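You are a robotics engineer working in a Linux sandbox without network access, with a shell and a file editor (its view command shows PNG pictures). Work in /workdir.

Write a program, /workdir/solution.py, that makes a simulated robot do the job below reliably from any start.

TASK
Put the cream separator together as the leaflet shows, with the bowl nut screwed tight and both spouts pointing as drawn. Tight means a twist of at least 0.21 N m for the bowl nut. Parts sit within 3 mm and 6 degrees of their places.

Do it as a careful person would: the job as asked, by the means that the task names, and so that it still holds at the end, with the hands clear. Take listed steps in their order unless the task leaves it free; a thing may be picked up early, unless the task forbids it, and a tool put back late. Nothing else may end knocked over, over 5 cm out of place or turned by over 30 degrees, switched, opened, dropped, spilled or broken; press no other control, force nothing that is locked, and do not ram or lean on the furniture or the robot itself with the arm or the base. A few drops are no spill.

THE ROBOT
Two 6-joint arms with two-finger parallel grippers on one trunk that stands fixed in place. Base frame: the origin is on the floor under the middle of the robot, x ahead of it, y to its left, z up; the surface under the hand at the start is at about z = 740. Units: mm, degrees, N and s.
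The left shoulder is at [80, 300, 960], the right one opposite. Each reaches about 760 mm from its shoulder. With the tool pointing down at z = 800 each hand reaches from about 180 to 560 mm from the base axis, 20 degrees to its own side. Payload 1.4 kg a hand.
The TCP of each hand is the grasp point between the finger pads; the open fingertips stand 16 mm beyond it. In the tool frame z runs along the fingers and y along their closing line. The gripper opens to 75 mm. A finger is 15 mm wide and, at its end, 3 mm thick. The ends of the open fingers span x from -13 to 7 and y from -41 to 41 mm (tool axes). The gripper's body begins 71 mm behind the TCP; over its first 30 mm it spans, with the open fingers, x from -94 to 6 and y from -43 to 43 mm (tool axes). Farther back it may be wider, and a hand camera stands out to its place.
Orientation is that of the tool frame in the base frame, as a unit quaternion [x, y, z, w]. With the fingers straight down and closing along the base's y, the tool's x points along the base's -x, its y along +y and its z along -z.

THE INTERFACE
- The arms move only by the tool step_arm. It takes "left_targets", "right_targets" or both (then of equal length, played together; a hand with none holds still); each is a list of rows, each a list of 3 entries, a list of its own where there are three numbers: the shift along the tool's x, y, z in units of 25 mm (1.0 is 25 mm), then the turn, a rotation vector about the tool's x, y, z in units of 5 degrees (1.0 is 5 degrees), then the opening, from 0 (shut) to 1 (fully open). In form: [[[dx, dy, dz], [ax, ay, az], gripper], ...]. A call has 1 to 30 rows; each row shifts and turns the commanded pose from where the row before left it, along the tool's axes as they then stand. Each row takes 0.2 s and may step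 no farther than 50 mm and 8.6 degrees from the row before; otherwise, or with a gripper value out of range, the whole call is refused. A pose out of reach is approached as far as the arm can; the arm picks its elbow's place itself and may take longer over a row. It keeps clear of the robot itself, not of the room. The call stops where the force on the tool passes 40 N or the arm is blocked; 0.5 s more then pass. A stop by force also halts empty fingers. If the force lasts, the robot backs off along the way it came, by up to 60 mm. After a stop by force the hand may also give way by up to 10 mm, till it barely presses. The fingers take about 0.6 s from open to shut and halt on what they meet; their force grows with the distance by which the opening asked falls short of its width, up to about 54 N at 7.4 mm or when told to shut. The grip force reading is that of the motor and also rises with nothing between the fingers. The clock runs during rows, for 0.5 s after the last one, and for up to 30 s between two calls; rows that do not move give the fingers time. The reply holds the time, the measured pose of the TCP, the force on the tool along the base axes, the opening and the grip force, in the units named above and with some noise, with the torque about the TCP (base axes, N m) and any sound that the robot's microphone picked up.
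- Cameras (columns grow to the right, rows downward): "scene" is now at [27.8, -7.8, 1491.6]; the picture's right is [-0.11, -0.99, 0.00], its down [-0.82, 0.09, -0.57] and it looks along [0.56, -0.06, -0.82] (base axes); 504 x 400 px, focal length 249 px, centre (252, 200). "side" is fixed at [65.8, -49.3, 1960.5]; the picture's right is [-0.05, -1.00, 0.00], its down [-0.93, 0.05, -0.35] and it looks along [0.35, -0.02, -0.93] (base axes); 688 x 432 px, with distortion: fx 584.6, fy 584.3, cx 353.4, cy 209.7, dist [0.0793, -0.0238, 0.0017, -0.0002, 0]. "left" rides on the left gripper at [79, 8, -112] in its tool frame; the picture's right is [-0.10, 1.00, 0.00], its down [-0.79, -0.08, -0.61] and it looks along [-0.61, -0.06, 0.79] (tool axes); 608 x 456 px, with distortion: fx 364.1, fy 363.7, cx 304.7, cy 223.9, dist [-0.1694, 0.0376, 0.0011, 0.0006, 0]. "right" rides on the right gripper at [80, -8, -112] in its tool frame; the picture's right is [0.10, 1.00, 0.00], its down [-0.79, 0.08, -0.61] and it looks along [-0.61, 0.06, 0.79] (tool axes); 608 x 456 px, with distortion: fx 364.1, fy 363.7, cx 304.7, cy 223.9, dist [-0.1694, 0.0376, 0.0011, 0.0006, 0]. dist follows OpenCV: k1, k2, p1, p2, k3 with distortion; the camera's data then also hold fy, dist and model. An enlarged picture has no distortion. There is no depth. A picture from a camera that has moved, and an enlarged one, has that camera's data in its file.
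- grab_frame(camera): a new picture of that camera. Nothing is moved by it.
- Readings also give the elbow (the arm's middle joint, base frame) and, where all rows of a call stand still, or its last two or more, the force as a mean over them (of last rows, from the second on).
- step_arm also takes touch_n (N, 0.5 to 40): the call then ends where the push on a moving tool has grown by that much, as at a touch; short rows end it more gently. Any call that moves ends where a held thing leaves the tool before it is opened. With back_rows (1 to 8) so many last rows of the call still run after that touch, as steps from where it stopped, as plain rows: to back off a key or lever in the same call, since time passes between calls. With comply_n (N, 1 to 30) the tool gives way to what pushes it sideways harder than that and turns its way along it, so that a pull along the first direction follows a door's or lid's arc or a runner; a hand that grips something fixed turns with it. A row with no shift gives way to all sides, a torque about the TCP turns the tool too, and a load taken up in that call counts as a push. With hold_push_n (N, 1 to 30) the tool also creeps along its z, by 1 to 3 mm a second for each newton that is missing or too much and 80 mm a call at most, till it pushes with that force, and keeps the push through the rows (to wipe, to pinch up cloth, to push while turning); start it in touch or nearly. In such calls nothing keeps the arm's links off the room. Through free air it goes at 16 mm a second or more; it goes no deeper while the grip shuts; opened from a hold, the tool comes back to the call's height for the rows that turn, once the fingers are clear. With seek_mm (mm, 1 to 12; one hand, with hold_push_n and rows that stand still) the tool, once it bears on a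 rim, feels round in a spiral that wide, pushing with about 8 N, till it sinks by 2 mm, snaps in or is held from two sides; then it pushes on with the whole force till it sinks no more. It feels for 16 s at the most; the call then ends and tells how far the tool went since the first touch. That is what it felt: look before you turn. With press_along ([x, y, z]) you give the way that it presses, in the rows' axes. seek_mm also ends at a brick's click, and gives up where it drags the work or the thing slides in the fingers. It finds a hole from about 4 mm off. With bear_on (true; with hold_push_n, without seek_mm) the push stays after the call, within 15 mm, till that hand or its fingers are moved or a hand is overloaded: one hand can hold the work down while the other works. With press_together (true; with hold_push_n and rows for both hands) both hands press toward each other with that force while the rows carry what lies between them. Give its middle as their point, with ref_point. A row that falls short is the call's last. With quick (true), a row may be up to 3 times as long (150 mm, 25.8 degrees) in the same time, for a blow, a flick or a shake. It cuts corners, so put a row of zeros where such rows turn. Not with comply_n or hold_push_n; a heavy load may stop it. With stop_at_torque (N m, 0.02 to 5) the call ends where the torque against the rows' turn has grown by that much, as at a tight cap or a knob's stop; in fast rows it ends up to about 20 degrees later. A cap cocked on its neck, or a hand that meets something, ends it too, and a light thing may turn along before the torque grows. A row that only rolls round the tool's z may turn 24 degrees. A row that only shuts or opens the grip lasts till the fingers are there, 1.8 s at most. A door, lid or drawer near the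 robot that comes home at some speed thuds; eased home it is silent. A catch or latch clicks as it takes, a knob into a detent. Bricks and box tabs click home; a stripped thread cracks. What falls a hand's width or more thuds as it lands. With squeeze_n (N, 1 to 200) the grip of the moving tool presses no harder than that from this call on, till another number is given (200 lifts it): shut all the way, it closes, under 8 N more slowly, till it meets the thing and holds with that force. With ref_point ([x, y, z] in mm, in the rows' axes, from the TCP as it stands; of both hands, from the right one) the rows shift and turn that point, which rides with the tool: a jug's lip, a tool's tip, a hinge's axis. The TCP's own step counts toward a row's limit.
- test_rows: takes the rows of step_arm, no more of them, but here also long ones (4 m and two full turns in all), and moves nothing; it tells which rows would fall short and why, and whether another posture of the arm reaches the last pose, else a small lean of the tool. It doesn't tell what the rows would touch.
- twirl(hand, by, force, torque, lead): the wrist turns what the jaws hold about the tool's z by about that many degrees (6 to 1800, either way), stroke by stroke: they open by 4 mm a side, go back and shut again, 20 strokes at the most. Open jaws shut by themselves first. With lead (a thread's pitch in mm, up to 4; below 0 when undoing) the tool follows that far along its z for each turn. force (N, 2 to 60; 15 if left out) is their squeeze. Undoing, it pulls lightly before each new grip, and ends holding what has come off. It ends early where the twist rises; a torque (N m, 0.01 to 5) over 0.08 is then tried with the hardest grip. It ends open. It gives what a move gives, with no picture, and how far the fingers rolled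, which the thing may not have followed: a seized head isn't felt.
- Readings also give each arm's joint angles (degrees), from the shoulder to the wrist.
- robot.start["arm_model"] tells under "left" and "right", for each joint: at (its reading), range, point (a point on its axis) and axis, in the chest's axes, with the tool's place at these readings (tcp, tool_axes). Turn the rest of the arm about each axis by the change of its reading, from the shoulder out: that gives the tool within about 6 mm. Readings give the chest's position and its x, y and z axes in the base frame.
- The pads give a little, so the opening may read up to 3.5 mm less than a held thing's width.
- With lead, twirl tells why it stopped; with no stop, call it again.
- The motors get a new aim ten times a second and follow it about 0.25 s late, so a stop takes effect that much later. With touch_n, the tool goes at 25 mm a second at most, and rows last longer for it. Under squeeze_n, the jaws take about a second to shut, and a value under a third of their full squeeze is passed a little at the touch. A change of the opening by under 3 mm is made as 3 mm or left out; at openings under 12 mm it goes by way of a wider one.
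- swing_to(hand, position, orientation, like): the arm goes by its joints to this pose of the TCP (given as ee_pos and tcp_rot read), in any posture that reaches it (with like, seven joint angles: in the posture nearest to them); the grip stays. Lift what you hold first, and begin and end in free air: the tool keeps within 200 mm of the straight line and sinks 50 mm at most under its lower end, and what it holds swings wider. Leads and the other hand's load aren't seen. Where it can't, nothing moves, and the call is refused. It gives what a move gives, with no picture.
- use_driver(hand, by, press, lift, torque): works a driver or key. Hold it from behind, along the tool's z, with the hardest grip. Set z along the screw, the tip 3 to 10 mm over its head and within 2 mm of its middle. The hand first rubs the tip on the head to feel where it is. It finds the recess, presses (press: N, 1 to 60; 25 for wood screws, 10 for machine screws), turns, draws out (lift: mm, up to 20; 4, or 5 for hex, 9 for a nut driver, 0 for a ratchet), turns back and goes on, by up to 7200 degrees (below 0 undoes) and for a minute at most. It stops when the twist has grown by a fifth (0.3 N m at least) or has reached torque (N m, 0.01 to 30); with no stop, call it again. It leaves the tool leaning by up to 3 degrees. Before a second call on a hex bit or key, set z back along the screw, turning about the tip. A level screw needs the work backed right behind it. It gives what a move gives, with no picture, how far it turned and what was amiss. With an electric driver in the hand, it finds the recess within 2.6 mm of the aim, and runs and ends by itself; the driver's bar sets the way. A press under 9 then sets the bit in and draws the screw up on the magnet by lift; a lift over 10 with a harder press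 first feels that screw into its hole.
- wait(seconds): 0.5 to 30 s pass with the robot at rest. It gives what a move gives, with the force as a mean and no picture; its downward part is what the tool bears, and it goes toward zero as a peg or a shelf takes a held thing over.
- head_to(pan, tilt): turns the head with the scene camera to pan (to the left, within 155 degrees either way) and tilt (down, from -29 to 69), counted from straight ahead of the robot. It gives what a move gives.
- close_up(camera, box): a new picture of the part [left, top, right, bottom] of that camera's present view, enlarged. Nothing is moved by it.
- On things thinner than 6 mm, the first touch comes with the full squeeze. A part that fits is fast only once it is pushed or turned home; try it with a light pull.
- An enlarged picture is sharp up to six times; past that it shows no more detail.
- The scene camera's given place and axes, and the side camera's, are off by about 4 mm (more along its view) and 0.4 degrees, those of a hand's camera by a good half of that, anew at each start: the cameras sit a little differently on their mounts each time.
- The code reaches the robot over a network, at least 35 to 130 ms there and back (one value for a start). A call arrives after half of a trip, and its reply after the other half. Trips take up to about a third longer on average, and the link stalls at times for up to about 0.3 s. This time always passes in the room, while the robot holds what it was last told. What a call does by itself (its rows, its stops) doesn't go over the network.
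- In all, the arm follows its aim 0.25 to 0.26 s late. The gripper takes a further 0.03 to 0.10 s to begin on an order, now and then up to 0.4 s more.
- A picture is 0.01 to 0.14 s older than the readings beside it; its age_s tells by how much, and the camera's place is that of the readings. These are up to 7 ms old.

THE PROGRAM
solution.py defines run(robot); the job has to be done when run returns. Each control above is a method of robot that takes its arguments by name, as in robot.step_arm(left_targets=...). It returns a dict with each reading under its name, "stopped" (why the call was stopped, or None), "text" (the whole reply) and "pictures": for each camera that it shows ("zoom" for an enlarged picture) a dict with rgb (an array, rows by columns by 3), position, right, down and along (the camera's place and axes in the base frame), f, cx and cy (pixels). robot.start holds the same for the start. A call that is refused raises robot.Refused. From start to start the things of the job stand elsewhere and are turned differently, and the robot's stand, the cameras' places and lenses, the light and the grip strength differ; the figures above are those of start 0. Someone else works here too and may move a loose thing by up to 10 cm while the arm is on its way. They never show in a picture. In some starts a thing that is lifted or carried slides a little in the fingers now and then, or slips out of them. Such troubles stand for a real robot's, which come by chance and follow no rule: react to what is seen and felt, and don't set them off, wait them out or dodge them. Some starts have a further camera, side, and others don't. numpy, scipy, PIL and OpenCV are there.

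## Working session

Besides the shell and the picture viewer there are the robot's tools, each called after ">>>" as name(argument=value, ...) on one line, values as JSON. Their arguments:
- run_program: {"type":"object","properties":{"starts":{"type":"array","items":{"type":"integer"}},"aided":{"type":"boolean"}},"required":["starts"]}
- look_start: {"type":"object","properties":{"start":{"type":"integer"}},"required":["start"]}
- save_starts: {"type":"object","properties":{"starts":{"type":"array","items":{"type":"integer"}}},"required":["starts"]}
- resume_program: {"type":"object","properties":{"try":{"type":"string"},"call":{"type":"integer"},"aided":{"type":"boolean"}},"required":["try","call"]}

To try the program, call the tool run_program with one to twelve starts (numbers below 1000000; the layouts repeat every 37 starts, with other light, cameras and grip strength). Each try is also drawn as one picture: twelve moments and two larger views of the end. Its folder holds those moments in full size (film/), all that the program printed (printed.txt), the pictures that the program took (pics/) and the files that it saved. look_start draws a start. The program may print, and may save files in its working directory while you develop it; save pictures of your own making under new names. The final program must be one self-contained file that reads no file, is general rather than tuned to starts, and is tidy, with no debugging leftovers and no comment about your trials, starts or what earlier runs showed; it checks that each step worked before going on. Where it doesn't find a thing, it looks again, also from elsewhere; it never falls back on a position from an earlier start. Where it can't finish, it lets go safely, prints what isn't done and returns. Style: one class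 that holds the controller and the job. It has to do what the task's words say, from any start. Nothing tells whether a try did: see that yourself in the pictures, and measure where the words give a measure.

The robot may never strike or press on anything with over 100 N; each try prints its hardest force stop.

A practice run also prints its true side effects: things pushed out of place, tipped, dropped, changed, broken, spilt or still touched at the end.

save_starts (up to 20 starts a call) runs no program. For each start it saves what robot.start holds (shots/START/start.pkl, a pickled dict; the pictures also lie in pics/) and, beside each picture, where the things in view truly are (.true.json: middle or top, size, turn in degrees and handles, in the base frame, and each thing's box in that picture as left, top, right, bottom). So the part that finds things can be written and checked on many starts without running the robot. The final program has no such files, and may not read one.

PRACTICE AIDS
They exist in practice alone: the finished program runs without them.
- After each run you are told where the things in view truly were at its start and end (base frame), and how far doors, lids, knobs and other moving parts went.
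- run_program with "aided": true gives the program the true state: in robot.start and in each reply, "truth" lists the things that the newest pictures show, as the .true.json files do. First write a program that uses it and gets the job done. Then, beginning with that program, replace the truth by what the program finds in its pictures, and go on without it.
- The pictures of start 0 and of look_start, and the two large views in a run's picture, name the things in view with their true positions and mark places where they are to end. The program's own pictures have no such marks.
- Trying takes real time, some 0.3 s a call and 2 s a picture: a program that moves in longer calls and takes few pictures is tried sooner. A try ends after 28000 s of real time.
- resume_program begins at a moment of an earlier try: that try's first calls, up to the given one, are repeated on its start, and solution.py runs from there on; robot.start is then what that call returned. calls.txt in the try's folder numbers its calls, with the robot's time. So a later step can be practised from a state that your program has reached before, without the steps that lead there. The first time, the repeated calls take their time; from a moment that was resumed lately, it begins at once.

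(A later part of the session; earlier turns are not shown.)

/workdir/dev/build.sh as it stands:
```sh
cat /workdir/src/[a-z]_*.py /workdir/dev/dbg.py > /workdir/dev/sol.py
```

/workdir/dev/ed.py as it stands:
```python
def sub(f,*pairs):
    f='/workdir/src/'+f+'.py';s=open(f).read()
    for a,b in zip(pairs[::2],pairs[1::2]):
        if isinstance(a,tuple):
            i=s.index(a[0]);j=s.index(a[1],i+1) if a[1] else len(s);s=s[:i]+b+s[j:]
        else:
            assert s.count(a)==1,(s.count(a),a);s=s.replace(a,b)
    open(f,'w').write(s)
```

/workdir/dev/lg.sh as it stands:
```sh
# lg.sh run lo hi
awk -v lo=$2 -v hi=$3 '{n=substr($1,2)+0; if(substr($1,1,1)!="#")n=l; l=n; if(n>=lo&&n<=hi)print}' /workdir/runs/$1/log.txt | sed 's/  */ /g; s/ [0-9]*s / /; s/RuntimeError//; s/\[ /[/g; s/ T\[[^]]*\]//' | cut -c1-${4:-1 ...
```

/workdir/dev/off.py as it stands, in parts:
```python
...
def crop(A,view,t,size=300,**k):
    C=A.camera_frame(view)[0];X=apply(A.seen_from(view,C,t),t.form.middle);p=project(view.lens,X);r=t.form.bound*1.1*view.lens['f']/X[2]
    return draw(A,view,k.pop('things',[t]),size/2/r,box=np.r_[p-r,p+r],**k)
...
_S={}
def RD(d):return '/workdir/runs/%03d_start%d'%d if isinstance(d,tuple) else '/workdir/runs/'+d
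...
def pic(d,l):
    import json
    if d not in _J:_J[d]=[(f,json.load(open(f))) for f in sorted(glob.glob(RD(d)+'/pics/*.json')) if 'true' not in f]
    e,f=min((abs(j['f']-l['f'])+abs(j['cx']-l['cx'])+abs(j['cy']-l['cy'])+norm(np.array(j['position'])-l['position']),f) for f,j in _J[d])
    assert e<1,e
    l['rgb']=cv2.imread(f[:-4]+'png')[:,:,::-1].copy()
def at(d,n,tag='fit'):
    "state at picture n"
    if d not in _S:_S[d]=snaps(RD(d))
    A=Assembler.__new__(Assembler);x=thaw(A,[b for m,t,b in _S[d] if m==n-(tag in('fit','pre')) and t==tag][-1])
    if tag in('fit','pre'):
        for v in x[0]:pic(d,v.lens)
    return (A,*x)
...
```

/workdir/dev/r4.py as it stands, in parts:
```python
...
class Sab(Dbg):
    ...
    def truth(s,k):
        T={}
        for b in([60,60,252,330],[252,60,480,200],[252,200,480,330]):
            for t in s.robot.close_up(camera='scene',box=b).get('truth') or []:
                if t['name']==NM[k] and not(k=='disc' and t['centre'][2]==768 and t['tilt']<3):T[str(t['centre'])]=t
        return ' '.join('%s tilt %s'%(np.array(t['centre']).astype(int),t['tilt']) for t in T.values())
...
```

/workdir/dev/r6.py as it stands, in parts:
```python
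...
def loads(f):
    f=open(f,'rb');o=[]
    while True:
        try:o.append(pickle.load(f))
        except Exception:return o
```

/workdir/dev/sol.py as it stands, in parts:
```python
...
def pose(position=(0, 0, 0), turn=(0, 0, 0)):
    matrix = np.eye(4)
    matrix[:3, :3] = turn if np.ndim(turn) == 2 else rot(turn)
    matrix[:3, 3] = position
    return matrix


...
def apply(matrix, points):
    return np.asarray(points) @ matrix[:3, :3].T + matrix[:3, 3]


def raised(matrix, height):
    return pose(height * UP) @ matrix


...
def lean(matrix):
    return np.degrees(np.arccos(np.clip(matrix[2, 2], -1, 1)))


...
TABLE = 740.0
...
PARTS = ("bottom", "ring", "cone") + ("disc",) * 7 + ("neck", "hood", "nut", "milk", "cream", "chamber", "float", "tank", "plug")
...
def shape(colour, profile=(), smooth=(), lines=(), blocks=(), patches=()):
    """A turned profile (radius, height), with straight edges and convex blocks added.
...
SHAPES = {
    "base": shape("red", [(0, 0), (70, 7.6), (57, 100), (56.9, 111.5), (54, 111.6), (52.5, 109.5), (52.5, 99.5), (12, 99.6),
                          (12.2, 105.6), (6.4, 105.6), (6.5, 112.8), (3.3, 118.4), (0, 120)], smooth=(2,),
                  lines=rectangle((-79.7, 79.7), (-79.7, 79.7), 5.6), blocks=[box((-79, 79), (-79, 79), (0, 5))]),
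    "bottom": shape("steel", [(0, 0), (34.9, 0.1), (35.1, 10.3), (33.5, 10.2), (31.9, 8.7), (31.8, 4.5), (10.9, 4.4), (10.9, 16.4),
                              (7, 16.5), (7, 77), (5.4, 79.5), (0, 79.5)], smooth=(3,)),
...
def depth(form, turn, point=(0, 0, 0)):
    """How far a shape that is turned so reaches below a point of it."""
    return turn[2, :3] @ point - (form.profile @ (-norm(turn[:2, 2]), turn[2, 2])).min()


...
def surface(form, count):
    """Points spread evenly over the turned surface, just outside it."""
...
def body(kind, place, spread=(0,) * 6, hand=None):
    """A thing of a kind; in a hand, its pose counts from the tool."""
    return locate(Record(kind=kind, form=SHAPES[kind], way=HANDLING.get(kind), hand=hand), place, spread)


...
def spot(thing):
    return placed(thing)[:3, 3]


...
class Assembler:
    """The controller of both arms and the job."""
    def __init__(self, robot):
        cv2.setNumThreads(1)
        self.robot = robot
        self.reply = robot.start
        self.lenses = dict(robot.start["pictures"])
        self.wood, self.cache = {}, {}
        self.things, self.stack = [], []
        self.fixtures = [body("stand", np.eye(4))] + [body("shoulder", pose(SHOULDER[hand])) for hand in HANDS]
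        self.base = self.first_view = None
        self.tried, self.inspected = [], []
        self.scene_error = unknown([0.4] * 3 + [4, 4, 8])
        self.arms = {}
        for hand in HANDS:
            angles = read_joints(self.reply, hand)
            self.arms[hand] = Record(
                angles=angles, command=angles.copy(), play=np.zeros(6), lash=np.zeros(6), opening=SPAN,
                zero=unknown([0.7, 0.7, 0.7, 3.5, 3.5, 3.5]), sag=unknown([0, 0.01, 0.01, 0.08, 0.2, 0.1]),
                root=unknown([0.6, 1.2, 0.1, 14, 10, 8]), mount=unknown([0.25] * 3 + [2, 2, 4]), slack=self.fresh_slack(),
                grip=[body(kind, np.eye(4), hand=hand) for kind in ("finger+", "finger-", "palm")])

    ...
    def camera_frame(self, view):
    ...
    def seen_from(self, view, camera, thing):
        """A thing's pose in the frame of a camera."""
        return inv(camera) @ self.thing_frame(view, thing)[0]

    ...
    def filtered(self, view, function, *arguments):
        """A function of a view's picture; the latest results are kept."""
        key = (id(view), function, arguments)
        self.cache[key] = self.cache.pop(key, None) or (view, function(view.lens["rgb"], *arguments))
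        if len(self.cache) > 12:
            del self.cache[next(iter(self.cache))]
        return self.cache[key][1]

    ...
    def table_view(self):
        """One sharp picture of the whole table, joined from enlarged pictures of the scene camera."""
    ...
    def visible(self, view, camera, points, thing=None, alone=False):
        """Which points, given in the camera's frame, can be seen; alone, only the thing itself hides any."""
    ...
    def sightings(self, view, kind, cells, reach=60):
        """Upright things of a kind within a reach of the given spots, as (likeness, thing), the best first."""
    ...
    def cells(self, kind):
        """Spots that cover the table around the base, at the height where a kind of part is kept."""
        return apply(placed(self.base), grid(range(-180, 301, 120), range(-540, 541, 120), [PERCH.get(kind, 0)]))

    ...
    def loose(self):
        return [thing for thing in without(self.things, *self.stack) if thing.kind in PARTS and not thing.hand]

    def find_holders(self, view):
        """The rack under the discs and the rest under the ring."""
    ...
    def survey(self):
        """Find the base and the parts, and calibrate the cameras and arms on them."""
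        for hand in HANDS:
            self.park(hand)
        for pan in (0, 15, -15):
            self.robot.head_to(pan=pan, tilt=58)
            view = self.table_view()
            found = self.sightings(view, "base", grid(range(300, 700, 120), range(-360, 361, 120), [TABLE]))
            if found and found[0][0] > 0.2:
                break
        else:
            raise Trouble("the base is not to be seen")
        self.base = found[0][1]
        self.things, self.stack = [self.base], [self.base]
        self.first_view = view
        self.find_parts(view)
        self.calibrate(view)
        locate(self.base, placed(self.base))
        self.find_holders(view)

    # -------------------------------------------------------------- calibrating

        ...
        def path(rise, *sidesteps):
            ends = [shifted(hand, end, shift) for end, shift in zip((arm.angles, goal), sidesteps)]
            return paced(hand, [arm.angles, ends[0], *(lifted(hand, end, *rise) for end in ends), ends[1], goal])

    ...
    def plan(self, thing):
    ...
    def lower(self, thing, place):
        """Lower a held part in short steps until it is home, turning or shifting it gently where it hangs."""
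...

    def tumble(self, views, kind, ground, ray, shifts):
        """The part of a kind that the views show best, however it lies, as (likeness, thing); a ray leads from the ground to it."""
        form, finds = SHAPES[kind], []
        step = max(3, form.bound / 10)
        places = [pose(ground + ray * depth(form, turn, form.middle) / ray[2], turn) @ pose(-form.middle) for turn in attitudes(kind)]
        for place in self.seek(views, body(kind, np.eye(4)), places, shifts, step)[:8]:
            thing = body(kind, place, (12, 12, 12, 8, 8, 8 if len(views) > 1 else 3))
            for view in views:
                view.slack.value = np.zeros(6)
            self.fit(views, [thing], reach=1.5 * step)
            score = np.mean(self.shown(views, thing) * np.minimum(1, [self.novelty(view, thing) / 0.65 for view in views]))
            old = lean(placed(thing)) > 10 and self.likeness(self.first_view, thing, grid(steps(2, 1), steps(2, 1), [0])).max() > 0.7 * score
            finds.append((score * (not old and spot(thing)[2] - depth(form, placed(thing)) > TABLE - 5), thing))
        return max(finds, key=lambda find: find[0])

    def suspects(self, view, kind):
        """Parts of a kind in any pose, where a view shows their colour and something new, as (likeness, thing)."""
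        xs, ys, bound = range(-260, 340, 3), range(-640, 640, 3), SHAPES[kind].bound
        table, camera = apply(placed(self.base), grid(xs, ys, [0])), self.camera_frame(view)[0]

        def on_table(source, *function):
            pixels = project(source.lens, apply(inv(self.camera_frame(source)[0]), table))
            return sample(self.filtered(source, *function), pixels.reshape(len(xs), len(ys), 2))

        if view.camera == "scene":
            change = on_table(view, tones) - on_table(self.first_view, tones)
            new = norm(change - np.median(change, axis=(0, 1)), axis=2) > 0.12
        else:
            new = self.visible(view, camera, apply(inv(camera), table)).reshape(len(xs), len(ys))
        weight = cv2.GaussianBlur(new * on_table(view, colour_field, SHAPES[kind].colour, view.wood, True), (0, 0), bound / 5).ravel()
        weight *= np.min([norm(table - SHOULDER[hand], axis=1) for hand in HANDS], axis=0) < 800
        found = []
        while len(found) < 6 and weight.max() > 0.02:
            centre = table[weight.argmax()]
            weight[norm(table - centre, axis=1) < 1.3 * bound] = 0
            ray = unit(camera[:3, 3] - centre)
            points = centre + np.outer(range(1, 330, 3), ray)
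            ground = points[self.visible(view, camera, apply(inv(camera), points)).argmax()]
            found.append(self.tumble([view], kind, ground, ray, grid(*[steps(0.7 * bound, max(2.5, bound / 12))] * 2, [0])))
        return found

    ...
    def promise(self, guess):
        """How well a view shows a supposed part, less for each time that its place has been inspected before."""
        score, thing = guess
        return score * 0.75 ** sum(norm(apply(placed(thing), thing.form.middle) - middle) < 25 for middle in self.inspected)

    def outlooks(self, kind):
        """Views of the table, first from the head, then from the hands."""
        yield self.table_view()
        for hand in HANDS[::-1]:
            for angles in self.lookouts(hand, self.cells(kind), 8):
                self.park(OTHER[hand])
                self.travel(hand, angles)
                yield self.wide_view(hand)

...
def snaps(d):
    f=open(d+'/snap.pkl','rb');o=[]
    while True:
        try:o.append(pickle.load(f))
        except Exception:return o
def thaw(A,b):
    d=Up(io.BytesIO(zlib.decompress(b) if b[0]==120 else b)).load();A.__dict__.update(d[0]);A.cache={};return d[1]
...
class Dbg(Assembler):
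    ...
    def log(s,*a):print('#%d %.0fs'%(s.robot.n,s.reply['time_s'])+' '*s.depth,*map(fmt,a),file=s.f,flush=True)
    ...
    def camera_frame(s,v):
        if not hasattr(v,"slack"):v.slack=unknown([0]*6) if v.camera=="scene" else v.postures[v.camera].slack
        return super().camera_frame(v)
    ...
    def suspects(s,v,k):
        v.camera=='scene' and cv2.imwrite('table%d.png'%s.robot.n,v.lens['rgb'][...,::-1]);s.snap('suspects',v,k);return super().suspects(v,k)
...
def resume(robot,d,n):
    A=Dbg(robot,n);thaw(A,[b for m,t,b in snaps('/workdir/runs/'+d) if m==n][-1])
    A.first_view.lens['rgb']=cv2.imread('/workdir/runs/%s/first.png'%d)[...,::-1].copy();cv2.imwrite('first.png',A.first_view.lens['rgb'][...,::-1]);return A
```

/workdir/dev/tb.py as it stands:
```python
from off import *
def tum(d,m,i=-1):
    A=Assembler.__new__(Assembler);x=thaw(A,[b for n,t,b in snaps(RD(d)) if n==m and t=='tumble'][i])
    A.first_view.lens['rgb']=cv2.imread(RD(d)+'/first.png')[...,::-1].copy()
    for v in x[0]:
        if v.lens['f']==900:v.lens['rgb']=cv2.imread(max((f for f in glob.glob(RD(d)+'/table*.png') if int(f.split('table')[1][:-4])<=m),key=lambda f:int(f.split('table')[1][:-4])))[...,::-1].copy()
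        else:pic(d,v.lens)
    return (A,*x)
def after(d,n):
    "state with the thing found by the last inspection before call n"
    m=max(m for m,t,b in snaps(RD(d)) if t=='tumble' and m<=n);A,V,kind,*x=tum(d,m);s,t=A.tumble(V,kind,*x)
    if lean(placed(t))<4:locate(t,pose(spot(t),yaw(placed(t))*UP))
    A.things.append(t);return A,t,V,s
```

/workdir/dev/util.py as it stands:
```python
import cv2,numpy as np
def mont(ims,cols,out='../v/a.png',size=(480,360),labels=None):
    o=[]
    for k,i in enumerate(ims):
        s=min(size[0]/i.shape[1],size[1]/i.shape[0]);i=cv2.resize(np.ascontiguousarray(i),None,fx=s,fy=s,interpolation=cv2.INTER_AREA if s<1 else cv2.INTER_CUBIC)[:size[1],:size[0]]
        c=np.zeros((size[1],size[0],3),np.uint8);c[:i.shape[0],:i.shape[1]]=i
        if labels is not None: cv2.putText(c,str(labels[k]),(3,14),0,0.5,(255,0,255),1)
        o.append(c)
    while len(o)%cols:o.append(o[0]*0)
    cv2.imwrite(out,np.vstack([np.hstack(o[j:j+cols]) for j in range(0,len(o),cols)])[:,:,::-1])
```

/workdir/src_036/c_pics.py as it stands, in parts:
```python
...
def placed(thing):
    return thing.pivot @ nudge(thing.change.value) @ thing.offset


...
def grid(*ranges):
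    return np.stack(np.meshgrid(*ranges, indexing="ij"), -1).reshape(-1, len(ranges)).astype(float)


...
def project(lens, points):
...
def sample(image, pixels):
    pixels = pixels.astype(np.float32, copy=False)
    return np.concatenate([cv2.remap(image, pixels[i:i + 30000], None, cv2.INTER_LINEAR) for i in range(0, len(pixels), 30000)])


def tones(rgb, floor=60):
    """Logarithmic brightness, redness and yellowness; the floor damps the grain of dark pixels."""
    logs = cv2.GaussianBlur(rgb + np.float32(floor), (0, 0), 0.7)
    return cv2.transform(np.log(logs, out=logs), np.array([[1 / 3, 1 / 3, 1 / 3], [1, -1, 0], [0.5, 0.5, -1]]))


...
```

```bash
cd /workdir/dev; F='settle\|work_f\| at \|stack\|recover'; n=$(grep -n "!!" ../runs/037_start80/log.txt | head -1 | cut -d'#' -f2 | cut -d' ' -f1)
sh lg.sh 037_start80 $((n-14)) 999 130 | grep -v "$F" | awk '!/tumble/ || $4>0.25' | head -44
```

```text
#230 see disc pic231 0.75 [-99.1 -232.4 22.9] lean [0. 0.] d [-0.5 -0.6 -0.1] 0
#242 see disc pic243 0.74 [-98.7 -232.2 49.7] lean [-0. 0.] d [0.2 0.2 -0.5] 0
#242 put_on disc r t20 s0 h20 y20 c4.7
#243 !! put_on ('stopped in row 8 (right hand): the held thing left the tool; the commanded pose is now the measured one')
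#245 search disc
#249 see disc pic250 0.67 0.62 [0.7 -0.5 124.2] lean [-0.1 0.1]
#258 inspect pic251 disc
#262 inspect pic251 disc
#266 inspect pic251 disc
#273 tumble pic274 0.35 [770.3 -353.3 757.3] lean 30 dir -33 cpu 4
#273 tumble pic274 0.38 [717. -519.4 761.2] lean 51 dir -60 cpu 4
#273 inspect pic274 disc
#277 tumble pic278 0.48 [658.8 -505.4 790.6] lean 63 dir -36 cpu 10
#277 plan disc -> r t115 s0 h-40 y44 c10.6 relay [545.7 -372.6 762.4] lean 61
#277 grip disc r t115 s0 h-40 y44 c10.6 relay [545.7 -372.6 762.4] lean 61
#279 see disc pic280 0.37 [206.2 -530.5 48.4] lean [43. -30.4] d [-0.1 0.2 -0.1] 4
#283 !! grip ('the hand is held back')
#285 plan disc -> r t115 s0 h-40 y45 c12.2 relay [545.7 -372.6 762.4] lean 61
#285 grip disc r t115 s0 h-40 y45 c12.2 relay [545.7 -372.6 762.4] lean 61
#287 see disc pic288 0.29 [182.2 -513.3 48.4] lean [42.9 -30.1] d [-24.1 17.2 0.1] 1
#287 !! grip ('it has been moved')
#289 plan disc -> r t110 s0 h-30 y15 c12.0 relay [545.7 -371.1 762.4] lean 61
#289 grip disc r t110 s0 h-30 y15 c12.0 relay [545.7 -371.1 762.4] lean 61
#291 see disc pic292 0.41 [182.3 -512.6 48.4] lean [40.1 -34. ] d [0.1 0.7 -0. ] 5
#297 !! grip ('the fingers missed it')
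#299 plan disc -> r t110 s0 h-40 y21 c13.1 relay [545.7 -371.1 762.4] lean 61
#299 grip disc r t110 s0 h-40 y21 c13.1 relay [545.7 -371.1 762.4] lean 61
#301 see disc pic302 0.34 [182.3 -512.8 48.4] lean [42.6 -31.5] d [0. -0.2 -0. ] 4
#312 !! grip ('the fingers missed it')
#314 plan disc -> r t115 s0 h-40 y44 c15.0 relay [545.7 -372.6 762.4] lean 61
#314 grip disc r t115 s0 h-40 y44 c15.0 relay [545.7 -372.6 762.4] lean 61
#316 see disc pic317 0.32 [180.8 -512.6 48.1] lean [40.9 -31.8] d [-1.5 0.2 -0.3] 3
#323 !! grip ('the fingers missed it')
#325 plan disc -> r t110 s0 h-40 y23 c16.3 relay [545.7 -371.1 762.4] lean 61
#325 grip disc r t110 s0 h-40 y23 c16.3 relay [545.7 -371.1 762.4] lean 61
#327 see disc pic328 0.31 [180.6 -512.9 48. ] lean [41.6 -31.5] d [-0.2 -0.3 -0.1] 1
#338 !! grip ('the fingers missed it')
#340 plan disc -> r t110 s0 h-40 y23 c17.9 relay [545.7 -371.1 762.4] lean 61
#340 grip disc r t110 s0 h-40 y23 c17.9 relay [545.7 -371.1 762.4] lean 61
#342 see disc pic343 0.33 [180.4 -513.1 48. ] lean [43.4 -29.8] d [-0.2 -0.2 0. ] 3
#354 !! grip ('the fingers missed it')
#356 plan disc -> r t110 s0 h-10 y-5 c13.8 relay [545.7 -371.1 762.4] lean 61
#356 grip disc r t110 s0 h-10 y-5 c13.8 relay [545.7 -371.1 762.4] lean 61
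#358 see disc pic359 0.48 [182.9 -516.2 48.1] lean [47.3 -26.4] d [2.5 -3.1 0.1] 7
```

```bash
cd /workdir/dev; F='settle\|work_f\| at \|stack\|recover'; sh lg.sh 037_start80 250 270 130 | grep -v "$F"; n=$(grep  "left the tool" ../runs/037_start78/log.txt | head -1 | cut -d'#' -f2 | cut -d' ' -f1); echo
sh lg.sh 037_start78 $n 999 120 | grep -v "$F\| grip disc\| plan \| see " | awk '!/tumble/ || $4>0.2' | head -34; tail -5 ../runs/037_start78/log.txt | cut -c1-200
python - <<'E'
from tb import *
ims=[]
for d in ((37,80),(37,78)):
    ms=sorted({m for m,t,b in snaps(RD(d)) if t=='tumble'});print(ms)
    A,V,*x=tum(d,ms[0]);t=body('disc',pose((364,-200,765) if d[1]==80 else (304,-251,765)));t.form=SHAPES['chamber']
    ims.append(crop(A,V[0],t,400,things=[]))
    A,V,*x=tum(d,ms[1]);ims+=[v.lens['rgb'] for v in V[1:]]
    print([(t['centre'],t['tilt']) for m,tr,h in loads(RD(d)+'/truth.pkl') if ms[0]-8<m<=ms[0] for t in tr or [] if t['name']=='cone disc' and t['tilt']>3][:1],spot(A.base))
mont(ims,3,size=(420,330))
E
```

```text
#258 tumble pic251 0.11 [426.5 25.6 890.6] lean 160 dir -31 cpu 4
#258 tumble pic251 0.02 [423.4 22.1 863.7] lean 153 dir -169 cpu 4
#258 tumble pic251 0.03 [402.7 24.1 938.1] lean 106 dir 2 cpu 4
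#258 tumble pic251 0.07 [441.7 36. 865.4] lean 151 dir -30 cpu 4
#258 tumble pic251 0.20 [472. -130.4 761.2] lean 122 dir 180 cpu 4
#258 tumble pic251 0.04 [432.3 11.3 869.8] lean 140 dir -86 cpu 4
#258 inspect pic251 disc
#262 tumble pic263 0.00 [675.4 441. 794. ] lean 81 dir 33 cpu 8
#262 inspect pic251 disc
#266 tumble pic267 0.00 [687. 399.3 801.7] lean 58 dir -1 cpu 8
#266 inspect pic251 disc
#270 tumble pic271 0.00 [681.7 413.3 797.4] lean 82 dir 13 cpu 9

#462 !! lower ('stopped in row 1 (right hand): the held thing left the tool; the commanded pose is now the measured one'
#464 search disc
#475 inspect pic468 disc
#479 inspect pic468 disc
#483 tumble pic484 0.45 [653.6 -571.9 797.8] lean 69 dir -1 cpu 8
#487 !! grip ('the hand is held back')
#491 !! grip ('it has been moved')
#497 !! grip ('the hand is held back')
#501 !! grip ('it has been moved')
#507 !! grip ('the hand is held back')
#511 !! grip ('it has been moved')
#518 !! grip ('the hand is held back')
#525 !! grip ('the hand is held back')
#533 !! grip ('the hand is held back')
#540 !! grip ('the hand is held back')
#546 !! grip ('the hand is held back')
#553 !! grip ('the hand is held back')
#560 !! grip ('the hand is held back')
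#571 !! grip ('the hand is held back')
#571 !! install ('disc: the hand is held back')
#571 Traceback (most recent call last):
 File "solution.py", line 2006, in run
 A.install(k)
 ~~~~~~~~~^^^
 File "solution.py", line 1984, in f
 try:r=getattr(Assembler,name)(s,*a,**k);return r
 ~~~~~~~~~~~~~~~~~~~~~~~^^^^^^^^^^
 File "solution.py", line 1854, in install
 raise Trouble(f"{kind}: {trouble or 'it does not sit in its place'}")
: disc: the hand is held back

          ~~~~~~~~~~~~~~~~~~~~~~~^^^^^^^^^^
  File "solution.py", line 1854, in install
    raise Trouble(f"{kind}: {trouble or 'it does not sit in its place'}")
RuntimeError: disc: the hand is held back

[258, 262, 266, 270, 273, 277]
[] [448.84  27.86 740.  ]
[475, 479, 483]
[] [401.56 -71.05 740.  ]
```

View /workdir/v/a.png

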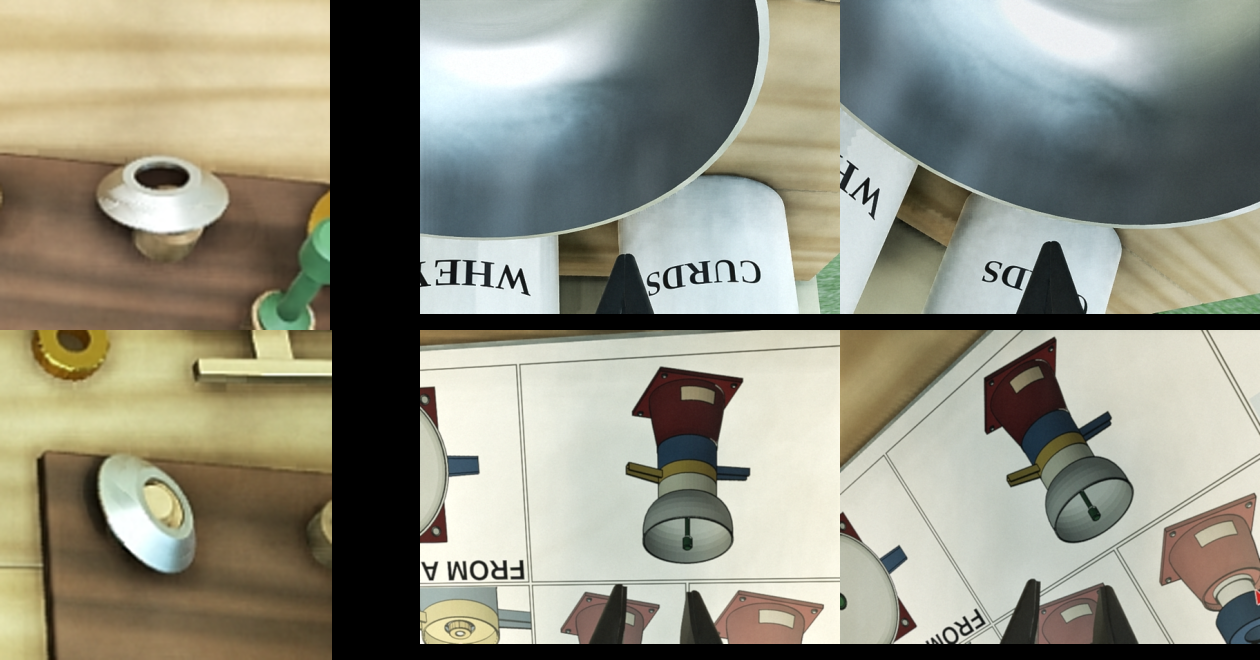

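```bash
cd /workdir/dev; grep -n "^def sample" -A6 ../src/c_pics.py; grep -n "^def tones" -A6 ../src/c_pics.py; python - <<'E'
from ed import sub
sub('e_see','''        self.base = self.first_view = None
''','''        self.base = self.first_view = self.first_parts = self.head_view = None
''')
sub('f_find','''        self.find_holders(view)
''','''        self.find_holders(view)
        self.first_parts = [body(thing.kind, placed(thing)) for thing in self.loose()]
''')
sub('j_job','''    def tumble(self''','''    def changes(self, view):
        """Where the head's view differs from its first one, or shows a place that a part has left. The stack counts less."""
        now, camera = tones(view.lens["rgb"]), self.camera_frame(view)[0]
        shift = np.c_[np.eye(2), [view.lens[c] - self.first_view.lens[c] for c in ("cx", "cy")]]
        change = now - cv2.warpAffine(tones(self.first_view.lens["rgb"]), shift, now.shape[1::-1], borderMode=cv2.BORDER_REPLICATE)
        mask = np.float32(norm(change - np.median(change, axis=(0, 1)), axis=2) > 0.12)
        gone = [part for part in self.first_parts if all(norm(spot(part) - spot(other)) > 6 for other in self.loose())]
        for part, value in [*product(gone, [1]), *product(self.stack[1:], [0.4])]:
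            pixels = project(view.lens, apply(self.seen_from(view, camera, part), surface(part.form, 200)))
            cv2.fillConvexPoly(mask, cv2.convexHull(np.int32(pixels)), value)
        return mask

    def credible(self, thing):
        """A supposed part has to lie where the head sees a change, unless it is hidden or was overlooked at first."""
        view, camera = self.head_view, self.camera_frame(self.head_view)[0]
        skin = apply(self.seen_from(view, camera, thing), surface(thing.form, 200))
        skin = skin[self.visible(view, camera, skin, thing)]
        overlooked = lean(placed(thing)) < 10 and sum(part.kind == thing.kind for part in self.first_parts) < PARTS.count(thing.kind)
        return overlooked or len(skin) < 12 or sample(view.changes, project(view.lens, skin)[None]).mean() > 0.33

    def tumble(self''',
('''            old = lean(placed''','''        return max(finds'''),'''            finds.append((score * (self.credible(thing) and spot(thing)[2] - depth(form, placed(thing)) > TABLE - 5), thing))
''',
('''        table, camera = apply(placed(self.base), grid(xs''','''        weight *= np.min'''),'''        table, camera = apply(placed(self.base), grid(xs, ys, [0])), self.camera_frame(view)[0]
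        pixels = project(view.lens, apply(inv(camera), table)).reshape(len(xs), len(ys), 2)
        if view is self.head_view:
            new = sample(view.changes, pixels)
        else:
            new = self.visible(view, camera, apply(inv(camera), table)).reshape(len(xs), len(ys))
        colour = sample(self.filtered(view, colour_field, SHAPES[kind].colour, view.wood, True), pixels)
        weight = cv2.GaussianBlur(new * colour, (0, 0), bound / 5).ravel()
''',
'''        return score * 0.75 ** sum(norm(apply(placed(thing), thing.form.middle) - middle) < 25 for middle in self.inspected)
''','''        visits = sum(norm(apply(placed(thing), thing.form.middle) - middle) < 25 for middle in self.inspected)
        return score * self.credible(thing) * 0.75**visits
''',
'''        yield self.table_view()
''','''        self.head_view = self.table_view()
        self.head_view.changes = self.changes(self.head_view)
        yield self.head_view
''')
E
cat > tb2.py <<'E'
from off import *
from off import _S
def SN(d):
    if d not in _S:_S[d]=snaps(RD(d))
    return _S[d]
def load(b):
    A=Assembler.__new__(Assembler);return A,thaw(A,b)
def head(d,m):
    "state at the last head search up to call m"
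    n,b=[(n,b) for n,t,b in SN(d) if t=='suspects' and n<=m and os.path.exists(RD(d)+'/table%d.png'%n)][-1]
    A,(v,k)=load(b);A.first_view.lens['rgb']=cv2.imread(RD(d)+'/first.png')[...,::-1].copy()
    v.lens['rgb']=cv2.imread(RD(d)+'/table%d.png'%n)[...,::-1].copy()
    A.first_parts=load([b for n,t,b in SN(d) if t=='install'][0])[0].loose();A.head_view=v;v.changes=A.changes(v);return A,v,k
def tum(d,m,i=-1):
    H,hv,k=head(d,m);A,x=load([b for n,t,b in SN(d) if n==m and t=='tumble'][i]);A.first_view,A.first_parts,A.head_view=H.first_view,H.first_parts,hv
    for v in x[0]:
        if v.lens['f']==900:v.lens['rgb']=hv.lens['rgb']
        else:pic(d,v.lens)
    return (A,*x)
def share(A,t):
    v=A.head_view;c=A.camera_frame(v)[0];s=apply(A.seen_from(v,c,t),surface(t.form,200));s=s[A.visible(v,c,s,t)]
    return len(s),round(float(sample(v.changes,project(v.lens,s)[None]).mean()),2) if len(s) else -1
def des(A,g):s,t=g;return '%.2f %s l%.0f %s'%(s,apply(placed(t),t.form.middle).round(),lean(placed(t)),share(A,t))
E
cat > t1.py <<'E'
from tb2 import *
for d,m,f in (((37,80),258,277),((37,78),475,483)):
    A,v,k=head(d,m);G=A.sightings(v,k,A.cells(k))+A.suspects(v,k)
    for g in sorted(G,key=lambda g:-g[0])[:6]:print(d,des(A,g),'%.2f'%A.promise(g))
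    A,*x=tum(d,f);print('  false:',des(A,A.tumble(*x)))
E
python t1.py; sh lg.sh 037_start78 440 463 150 | grep -v "work_f" | tail -22
```

```text
81:def sample(image, pixels):
82-    pixels = pixels.astype(np.float32, copy=False)
83-    return np.concatenate([cv2.remap(image, pixels[i:i + 30000], None, cv2.INTER_LINEAR) for i in range(0, len(pixels), 30000)])
84-
85-
86-def tones(rgb, floor=60):
87-    """Logarithmic brightness, redness and yellowness; the floor damps the grain of dark pixels."""
86:def tones(rgb, floor=60):
87-    """Logarithmic brightness, redness and yellowness; the floor damps the grain of dark pixels."""
88-    logs = cv2.GaussianBlur(rgb + np.float32(floor), (0, 0), 0.7)
89-    return cv2.transform(np.log(logs, out=logs), np.array([[1 / 3, 1 / 3, 1 / 3], [1, -1, 0], [0.5, 0.5, -1]]))
90-
91-
92-def edge_field(rgb, blur):
(37, 80) 0.56 [698. 462. 768.] l0 (14, 0.0) 0.00
(37, 80) 0.53 [ 347. -194.  790.] l150 (111, 0.95) 0.53
(37, 80) 0.49 [706. 444. 768.] l0 (15, 0.0) 0.00
(37, 80) 0.48 [710. 418. 768.] l0 (14, 0.35) 0.48
(37, 80) 0.46 [710. 427. 768.] l0 (15, 0.22) 0.00
(37, 80) 0.33 [ 687. -386.  768.] l0 (103, 0.02) 0.00
  false: 0.00 [ 654. -515.  788.] l63 (98, 0.0)
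(37, 78) 0.62 [ 296. -238.  790.] l149 (113, 0.96) 0.62
(37, 78) 0.34 [ 694. -473.  768.] l0 (103, 0.01) 0.00
(37, 78) 0.29 [ 671. -605.  768.] l0 (99, 0.0) 0.00
(37, 78) 0.26 [ 684. -283.  768.] l0 (103, 0.02) 0.00
(37, 78) 0.22 [ 757. -309.  768.] l0 (103, 0.0) 0.00
(37, 78) 0.21 [ 306. -250.  768.] l0 (104, 0.98) 0.21
  false: 0.00 [ 654. -573.  794.] l80 (103, 0.0)
#440 see disc pic441 0.80 [-192.6 -332.2 23. ] lean [0. -0.] d [-1. 1.9 -0. ] 0
#444 settle 3 [0.3 0.7 0.6] [0. 0. -0.1]
#446 settle 1 [0.3 0. -0.1] [-0. 0. -0.1]
#450 see disc pic451 0.74 [-191.2 -334. 51.9] lean [-0.4 -0.3] d [0.3 -0.5 0.4] 1
#450 set_aside disc r t-10 s0 h-60 y70 c7.4 relay [305.7 -249.2 763. ] lean 0
#453 see disc pic454 0.68 [-94.8 -177.8 63.2] lean [0.4 -0. ] d [0. 0. -0.2] 0
#456 settle 2 [0.1 -0.1 0.1] [-0.1 0.2 0. ]
#456 lower disc [305.7 -249.2 763. ]
#457 at [-94.1 -177.8 38.5] lean [-0.4 0.1] F[-2.1 -0.3 1. ] o51.1
#458 at [-95.3 -178. 35.8] lean [-0.2 0. ] F[0. 0.7 1.2] o51.1
#459 at [-97.2 -178.4 32. ] lean [0.5 0.1] F[0. 0.2 0.6] o51.1
#460 at [-94.6 -178.1 29.8] lean [-0.1 0.1] F[-1.5 -0.3 0.3] o51.1
#461 at [-96.3 -178.4 24.4] lean [0. 0.1] F[0.5 -0.4 1. ] o51.4
#462 !! lower ('stopped in row 1 (right hand): the held thing left the tool; the commanded pose is now the measured one')
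#462 recover disc
```

```bash
cd /workdir/dev; python - <<'E'
from ed import sub
sub('j_job','''        self.lower(thing, raised(plan.place, fall))
''','''        self.lower(thing, raised(plan.place, max(fall, thing.way.drop * (thing.kind == "disc"))))
''')
E
cat > t1.py <<'E'
from tb2 import *
import re
R=[]
for s in range(51,59):
    d=(35,s);L=[l.split() for l in open(RD(d)+'/log.txt') if l[0]=='#'];ins=None
    for l in L:
        n=int(l[0][1:])
        if l[2]=='inspect':ins=n;g=False
        if l[2] in('search','install'):ins=None
        if l[2]=='grip':g=True
        if l[2]=='see' and ins and g:
            A,v,k=head(d,ins);t=load([b for m,tg,b in SN(d) if m==n and tg=='fit'][-1])[1][1];R.append((share(A,t)[::-1],s,n,k,l[5],spot(t).round()));ins=None
R.sort(key=lambda r:r[0]);print(len(R))
for r in R[:12]:print(*r)
E
time python t1.py
```

```text
137
(0.01, 72) 58 803 disc 0.76 [ 357. -320.  763.]
(0.06, 102) 53 735 disc 0.68 [ 421. -381.  763.]
(0.77, 40) 54 1118 chamber 0.25 [225.  90. 793.]
(0.79, 38) 54 1066 chamber 0.24 [226.  90. 794.]
(0.8, 64) 52 804 hood 0.05 [ 557. -357.  739.]
(0.82, 39) 54 998 chamber 0.24 [226.  89. 792.]
(0.83, 107) 57 103 nut 0.58 [328. -53. 738.]
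(0.84, 39) 54 964 chamber 0.22 [227.  90. 793.]
(0.89, 66) 54 697 hood 0.67 [ 448. -215.  740.]
(0.9, 64) 51 774 hood 0.37 [541. 271. 770.]
(0.91, 60) 52 744 hood 0.49 [ 678. -182.  784.]
(0.91, 78) 51 1285 tank 0.35 [611. 380. 737.]
real	0m22.604s
user	0m21.903s
sys	0m1.331s
```

```bash
cd /workdir/dev; grep -h "'supply tank'\|tank" -o -m1 /dev/null; python - <<'E'
from off import *
for s in (71,72,73,74,75,76,77,79,81,82):
    d=(37,s);T=loads(RD(d)+'/truth.pkl');last={}
    for m,tr,h in T:
        for t in tr or []:last[t['name']]=(m,t)
    b=np.array(last['bowl bottom'][1]['centre'])*[1,1,0]
    print(s,T[-1][0],*['%s#%d %s t%s'%(k.split()[-1],m,(np.array(t['centre'])-b).astype(int),t['tilt']) for k,(m,t) in last.items() if any(x in k for x in('tank','nut'))])
E
grep -c "" /dev/null; grep "!!\| aim \| install " ../runs/037_start82/log.txt | sed 's/  */ /g' | cut -c1-110 | tail -22
```

```text
71 1054
72 1083
73 1136
74 1002
75 1090
76 1125
77 1034
79 1062
81 1007
82 1440
0
#105 232s install ring
#150 298s install cone
#191 351s install disc
#261 432s install disc
#302 483s install disc
#344 533s install disc
#384 586s install disc
#457 677s install disc
#493 727s install disc
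#529 775s install neck
#566 825s install hood
#616 883s install nut
#839 1217s install milk
#927 1328s install cream
#1016 1447s install chamber
#1048 1490s install float
#1094 1543s install tank
#1144 1605s install plug
#1326 1796s !! press_home RuntimeError('stopped in row 5 (right hand): the arm was blocked; the commanded pose
#1349 1826s !! press_home RuntimeError('stopped in row 5 (right hand): the arm was blocked; the commanded pose
#1376 1858s !! press_home RuntimeError('stopped in row 5 (right hand): the arm was blocked; the commanded pose
#1425 1920s !! press_home RuntimeError('stopped in row 5 (right hand): the arm was blocked; the commanded pose
```

```bash
cd /workdir/dev; sh lg.sh 037_start82 1165 1440 175 | grep "push\|accept\|!!\|plan\| see \|lower ->" | awk '/push/{k++; if(k%6!=4)next} !/push/{k=0} {print}' | grep -v " d \[" | head -42; python - <<'E'
from off import *
T=loads(RD((37,82))+'/truth.pkl');print({t['name'] for m,tr,h in T for t in tr or []})
E
```

```text
#1174 lower -> True
#1179 push [-6.7 -3.8 220.2] lean [2.2 0.8] F[2. -0.3 22. ] o16.8
#1235 see plug pic1236 0.48 0.58 0.48 [0. 0.9 231.9] lean [-1.8 -2.8]
#1235 accept plug -> False
#1235 plan plug -> r t45 s0 h30 y40 c1.9
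#1239 see plug pic1240 0.49 0.55 0.51 [0.1 0.9 231.5] lean [-1.9 -2.8]
#1252 push [-6.7 -2.7 216.4] lean [-0.1 -1.7] F[0.7 0.4 27. ] o16.8
#1304 see plug pic1305 0.47 0.54 0.52 [-0.1 -0.5 231.9] lean [-3.9 -5.2]
#1304 accept plug -> False
#1304 plan plug -> r t45 s0 h60 y11 c2.3
#1308 see plug pic1309 0.48 0.52 0.58 [0.3 -0.8 231.6] lean [-4. -5.]
#1326 push [3.3 2.8 231.4] lean [-4.6 -5.8] F[-1.6 1.3 2.5] o16.8
#1326 !! press_home ('stopped in row 5 (right hand): the arm was blocked; the commanded pose is now the measured one')
#1332 see plug pic1333 0.46 0.49 0.58 [2.2 2.2 231.8] lean [-4.3 -5.5]
#1332 accept plug -> False
#1332 plan plug -> r t45 s0 h0 y71 c2.4
#1336 see plug pic1337 0.37 0.52 0.48 [1.8 1.8 231.5] lean [-3.4 -5.4]
#1349 push [6. 1.6 231.6] lean [-4.5 -5.2] F[-2.1 -0.3 4.6] o16.8
#1349 !! press_home ('stopped in row 5 (right hand): the arm was blocked; the commanded pose is now the measured one')
#1355 see plug pic1356 0.46 0.50 0.42 [3.9 0.7 231.7] lean [-3.8 -5.2]
#1355 accept plug -> False
#1355 plan plug -> r t45 s0 h30 y42 c3.5
#1359 see plug pic1360 0.47 0.52 0.50 [2.2 1. 231.8] lean [-3. -5.]
#1376 push [7.4 4.7 231.9] lean [-4.1 -5.6] F[-3.1 -1.3 4.6] o16.8
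#1376 !! press_home ('stopped in row 5 (right hand): the arm was blocked; the commanded pose is now the measured one')
#1382 see plug pic1383 0.48 0.48 0.47 [3.5 2.3 231.5] lean [-2.7 -4.5]
#1382 accept plug -> False
#1382 plan plug -> r t45 s0 h60 y12 c3.8
#1386 see plug pic1387 0.49 0.51 0.58 [2.9 2.2 231.3] lean [-2.5 -4.5]
#1397 push [-3.7 -2.3 216.4] lean [-0.5 -3.1] F[0.6 1.2 28.5] o16.8
#1410 see plug pic1411 0.50 0.54 0.59 [1.2 0.6 231.5] lean [-2.6 -3.5]
#1410 accept plug -> False
#1410 plan plug -> r t45 s0 h0 y72 c3.7
#1414 see plug pic1415 0.50 0.51 0.47 [0.9 0.7 231.2] lean [-1.9 -3.7]
#1425 push [4.2 1.7 231.2] lean [-3. -3.8] F[-3.6 -0.9 6.4] o16.8
#1425 !! press_home ('stopped in row 5 (right hand): the arm was blocked; the commanded pose is now the measured one')
#1431 see plug pic1432 0.50 0.51 0.48 [3. 0.8 231.1] lean [-2.5 -3.7]
#1431 accept plug -> True
{'milk spout', 'cream spout', 'distributor cone', 'rubber ring', 'necked disc', 'bowl hood', 'bowl bottom', 'float chamber', 'float', 'cone disc'}
```

```bash
cd /workdir/dev; for s in 71 72 73 74 75 76 77 79 81; do f=../runs/037_start$s/log.txt; echo $s $(grep " centre " $f | cut -d' ' -f1) $(grep "see plug" $f | tail -1 | sed 's/  */ /g' | cut -d' ' -f1,9-); done; sh lg.sh 037_start82 1180 1236 175 | grep "tank\|stack\|settle" | sed 's/stack.*mi /mi /' | head -24; python - <<'E'
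from off import *
ims=[]
for n in (1236,1305,1432):
    A,V,t=at((37,82),n);ims+=[V[0].lens['rgb'][::-1,::-1],V[1].lens['rgb'][::-1,::-1]]
mont([i[20:340,140:480] for i in ims[0::2]+ims[1::2]],3,size=(450,420))
E
```

```text
71 #1017 #1045 [ -0.8 -1.5 230.6] lean [-1. 0.7]
72 #1049 #1074 [ -1.4 1.2 229.9] lean [0. 0.2]
73 #1082 #1127 [ -2.5 2.1 230.1] lean [ 0.9 -0. ]
74 #964 #993 [ -0.6 -1. 231.4] lean [ 0.1 -0.1]
75 #1032 #1081 [ -4.2 -1.7 230.4] lean [ 0.2 -0.2]
76 #1098 #1116 [ -0.4 1.1 230.7] lean [-1.6 1.1]
77 #973 #1025 [ -2.4 0.4 230.5] lean [-1. -0.3]
79 #1028 #1053 [ 1. -0.7 230.6] lean [ 0.3 -0.7]
81 #978 #998 [ -0.2 -0.3 230. ] lean [ 0. -0.8]
#1185 tank [-0.8 -1.9 220.8] lean [0.5 0.5]
#1185 mi [0.1 0.2] -0.7 cr [0.4 0.2] -0.3 ch [1. -0.5] fl [0.4 0.5] ta [-0.8 -1.9]
#1190 settle 5 [0.2 -0.2 -0. ] [0.2 0.2 -0. ]
#1193 tank [-1.9 0.9 221.2] lean [0.3 0.3]
#1193 mi [0.1 0. ] -0.6 cr [-0. 0.8] -0.4 ch [-0.1 0.8] fl [0.4 0.5] ta [-1.9 0.9]
#1199 settle 6 [0.5 0.3 -0.1] [-0.2 -0.2 -0.1]
#1202 tank [-1.3 0.5 221.2] lean [0.2 0.3]
#1202 mi [0. 0.] -0.6 cr [-0.2 1.1] -0.6 ch [-0.7 1.6] fl [0.4 0.5] ta [-1.3 0.5]
#1207 settle 5 [-0.3 -0.3 -0.5] [-0. -0.1 0.1]
#1210 tank [0.2 -0.8 221.2] lean [0.3 0.2]
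#1210 mi [0. 0.1] -0.6 cr [-0.1 1. ] -0.5 ch [0.4 0.3] fl [0.4 0.5] ta [0.2 -0.8]
#1216 settle 6 [-1. -0.1 -0.2] [-0.3 0.1 -0.2]
#1219 tank [0.7 -0.7 221.1] lean [0.4 0.2]
#1219 mi [0. 0.1] -0.6 cr [0.2 0.9] -0.3 ch [0.9 0.6] fl [0.4 0.5] ta [0.7 -0.7]
#1225 settle 6 [-0.7 -0.6 -0.5] [-0.4 0.1 0. ]
#1228 tank [0.5 0.4 221.5] lean [-0. -0.]
#1228 mi [-0.1 0.1] -0.6 cr [0.1 0.9] -0.3 ch [0.9 0.5] fl [0.4 0.5] ta [0.5 0.4]
#1235 mi [-0.2 0. ] -0.6 cr [0.1 0.8] -0.4 ch [0.8 0.8] fl [0.4 0.5] ta [0.1 1.4]
```

View /workdir/v/a.png

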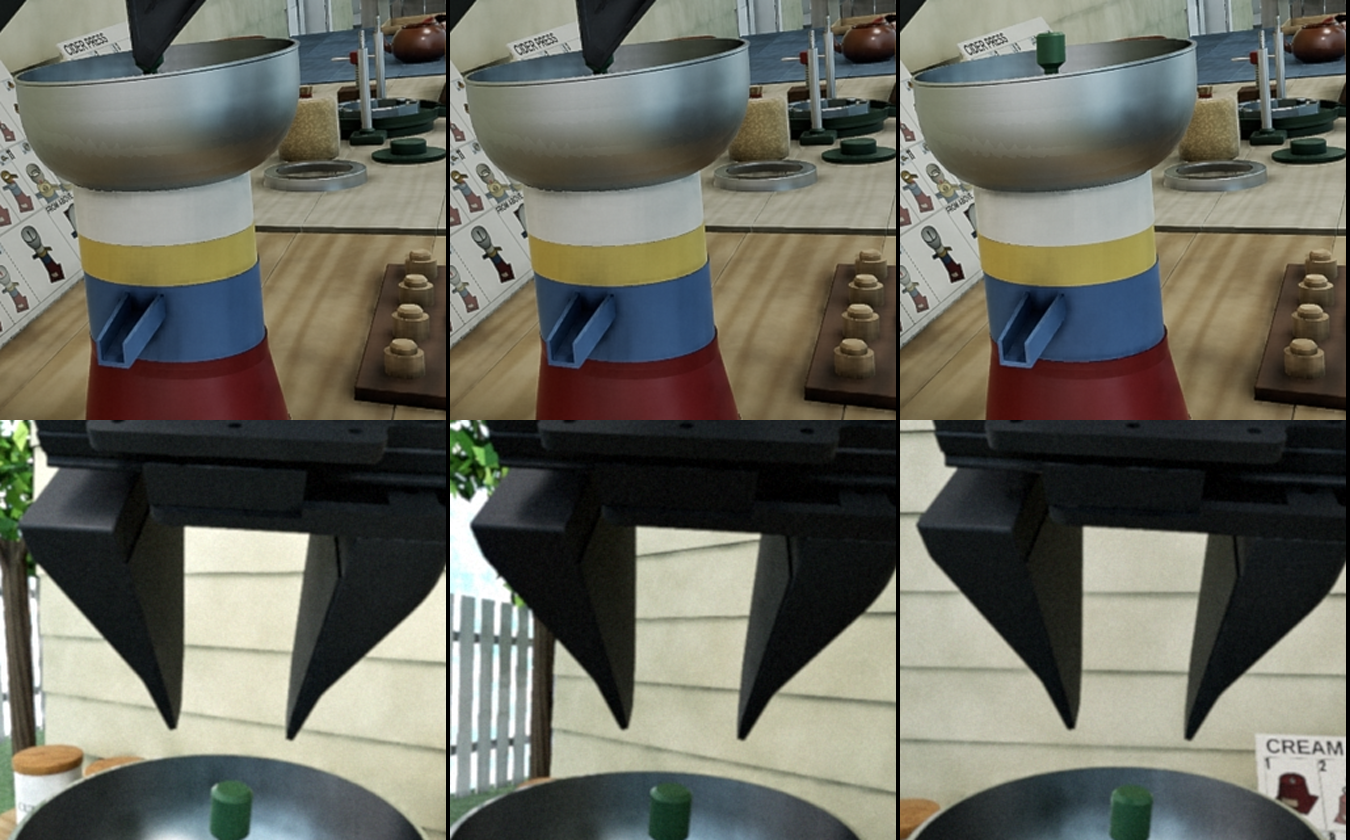

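```bash
cd /workdir; grep -rl "tank" --include=*.true.json . | head -5; grep -rhoi "[a-z]* tank\|tank [a-z]*" --include=*.true.json . | sort | uniq -c; grep -ln "supply tank\|stopper" dev/*.py runs/*/printed.txt runs/*/log.txt | head; cd dev; python - <<'E'
from off import *
ims=[];lab=[]
for s,n in ((82,1236),(82,1305),(82,1432),(75,1082),(73,1128),(81,999)):
    A,V,t=at((37,s),n);ims+=[crop(A,V[2],t,420,things=[])[:,90:330]];lab.append('%d %d'%(s,n));print(s,n,[(x.kind,(spot(x)-spot(A.base)).round(1).tolist()) for x in A.stack[-5:] if x.kind!='float'])
mont(ims,6,size=(240,420),labels=lab)
E
```

```text
dev/off.py
dev/r4.py
82 1236 [('milk', [-0.1, 0.1, 105.0]), ('cream', [0.0, 0.9, 157.0]), ('chamber', [0.8, 0.7, 184.0]), ('tank', [0.3, 0.9, 220.6])]
82 1305 [('milk', [-0.0, 0.1, 105.0]), ('cream', [-0.0, 0.7, 157.0]), ('chamber', [-0.1, -0.4, 184.0]), ('tank', [-0.5, -1.7, 220.5])]
82 1432 [('milk', [0.3, -0.3, 105.0]), ('cream', [0.8, 0.8, 157.0]), ('chamber', [1.5, 1.0, 184.0]), ('tank', [2.5, 0.0, 220.2])]
75 1082 [('milk', [-0.5, -0.4, 105.0]), ('cream', [-0.8, -0.5, 157.0]), ('chamber', [-1.8, -0.7, 184.0]), ('tank', [-0.8, -0.6, 220.3])]
73 1128 [('milk', [-0.0, 0.0, 105.0]), ('cream', [0.1, 0.5, 157.0]), ('chamber', [0.1, -0.1, 184.0]), ('tank', [-0.8, 1.3, 220.3])]
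81 999 [('milk', [-0.8, 0.0, 105.0]), ('cream', [-0.7, 1.1, 157.0]), ('chamber', [-0.1, 0.7, 184.0]), ('tank', [-0.5, -0.7, 220.0])]
```

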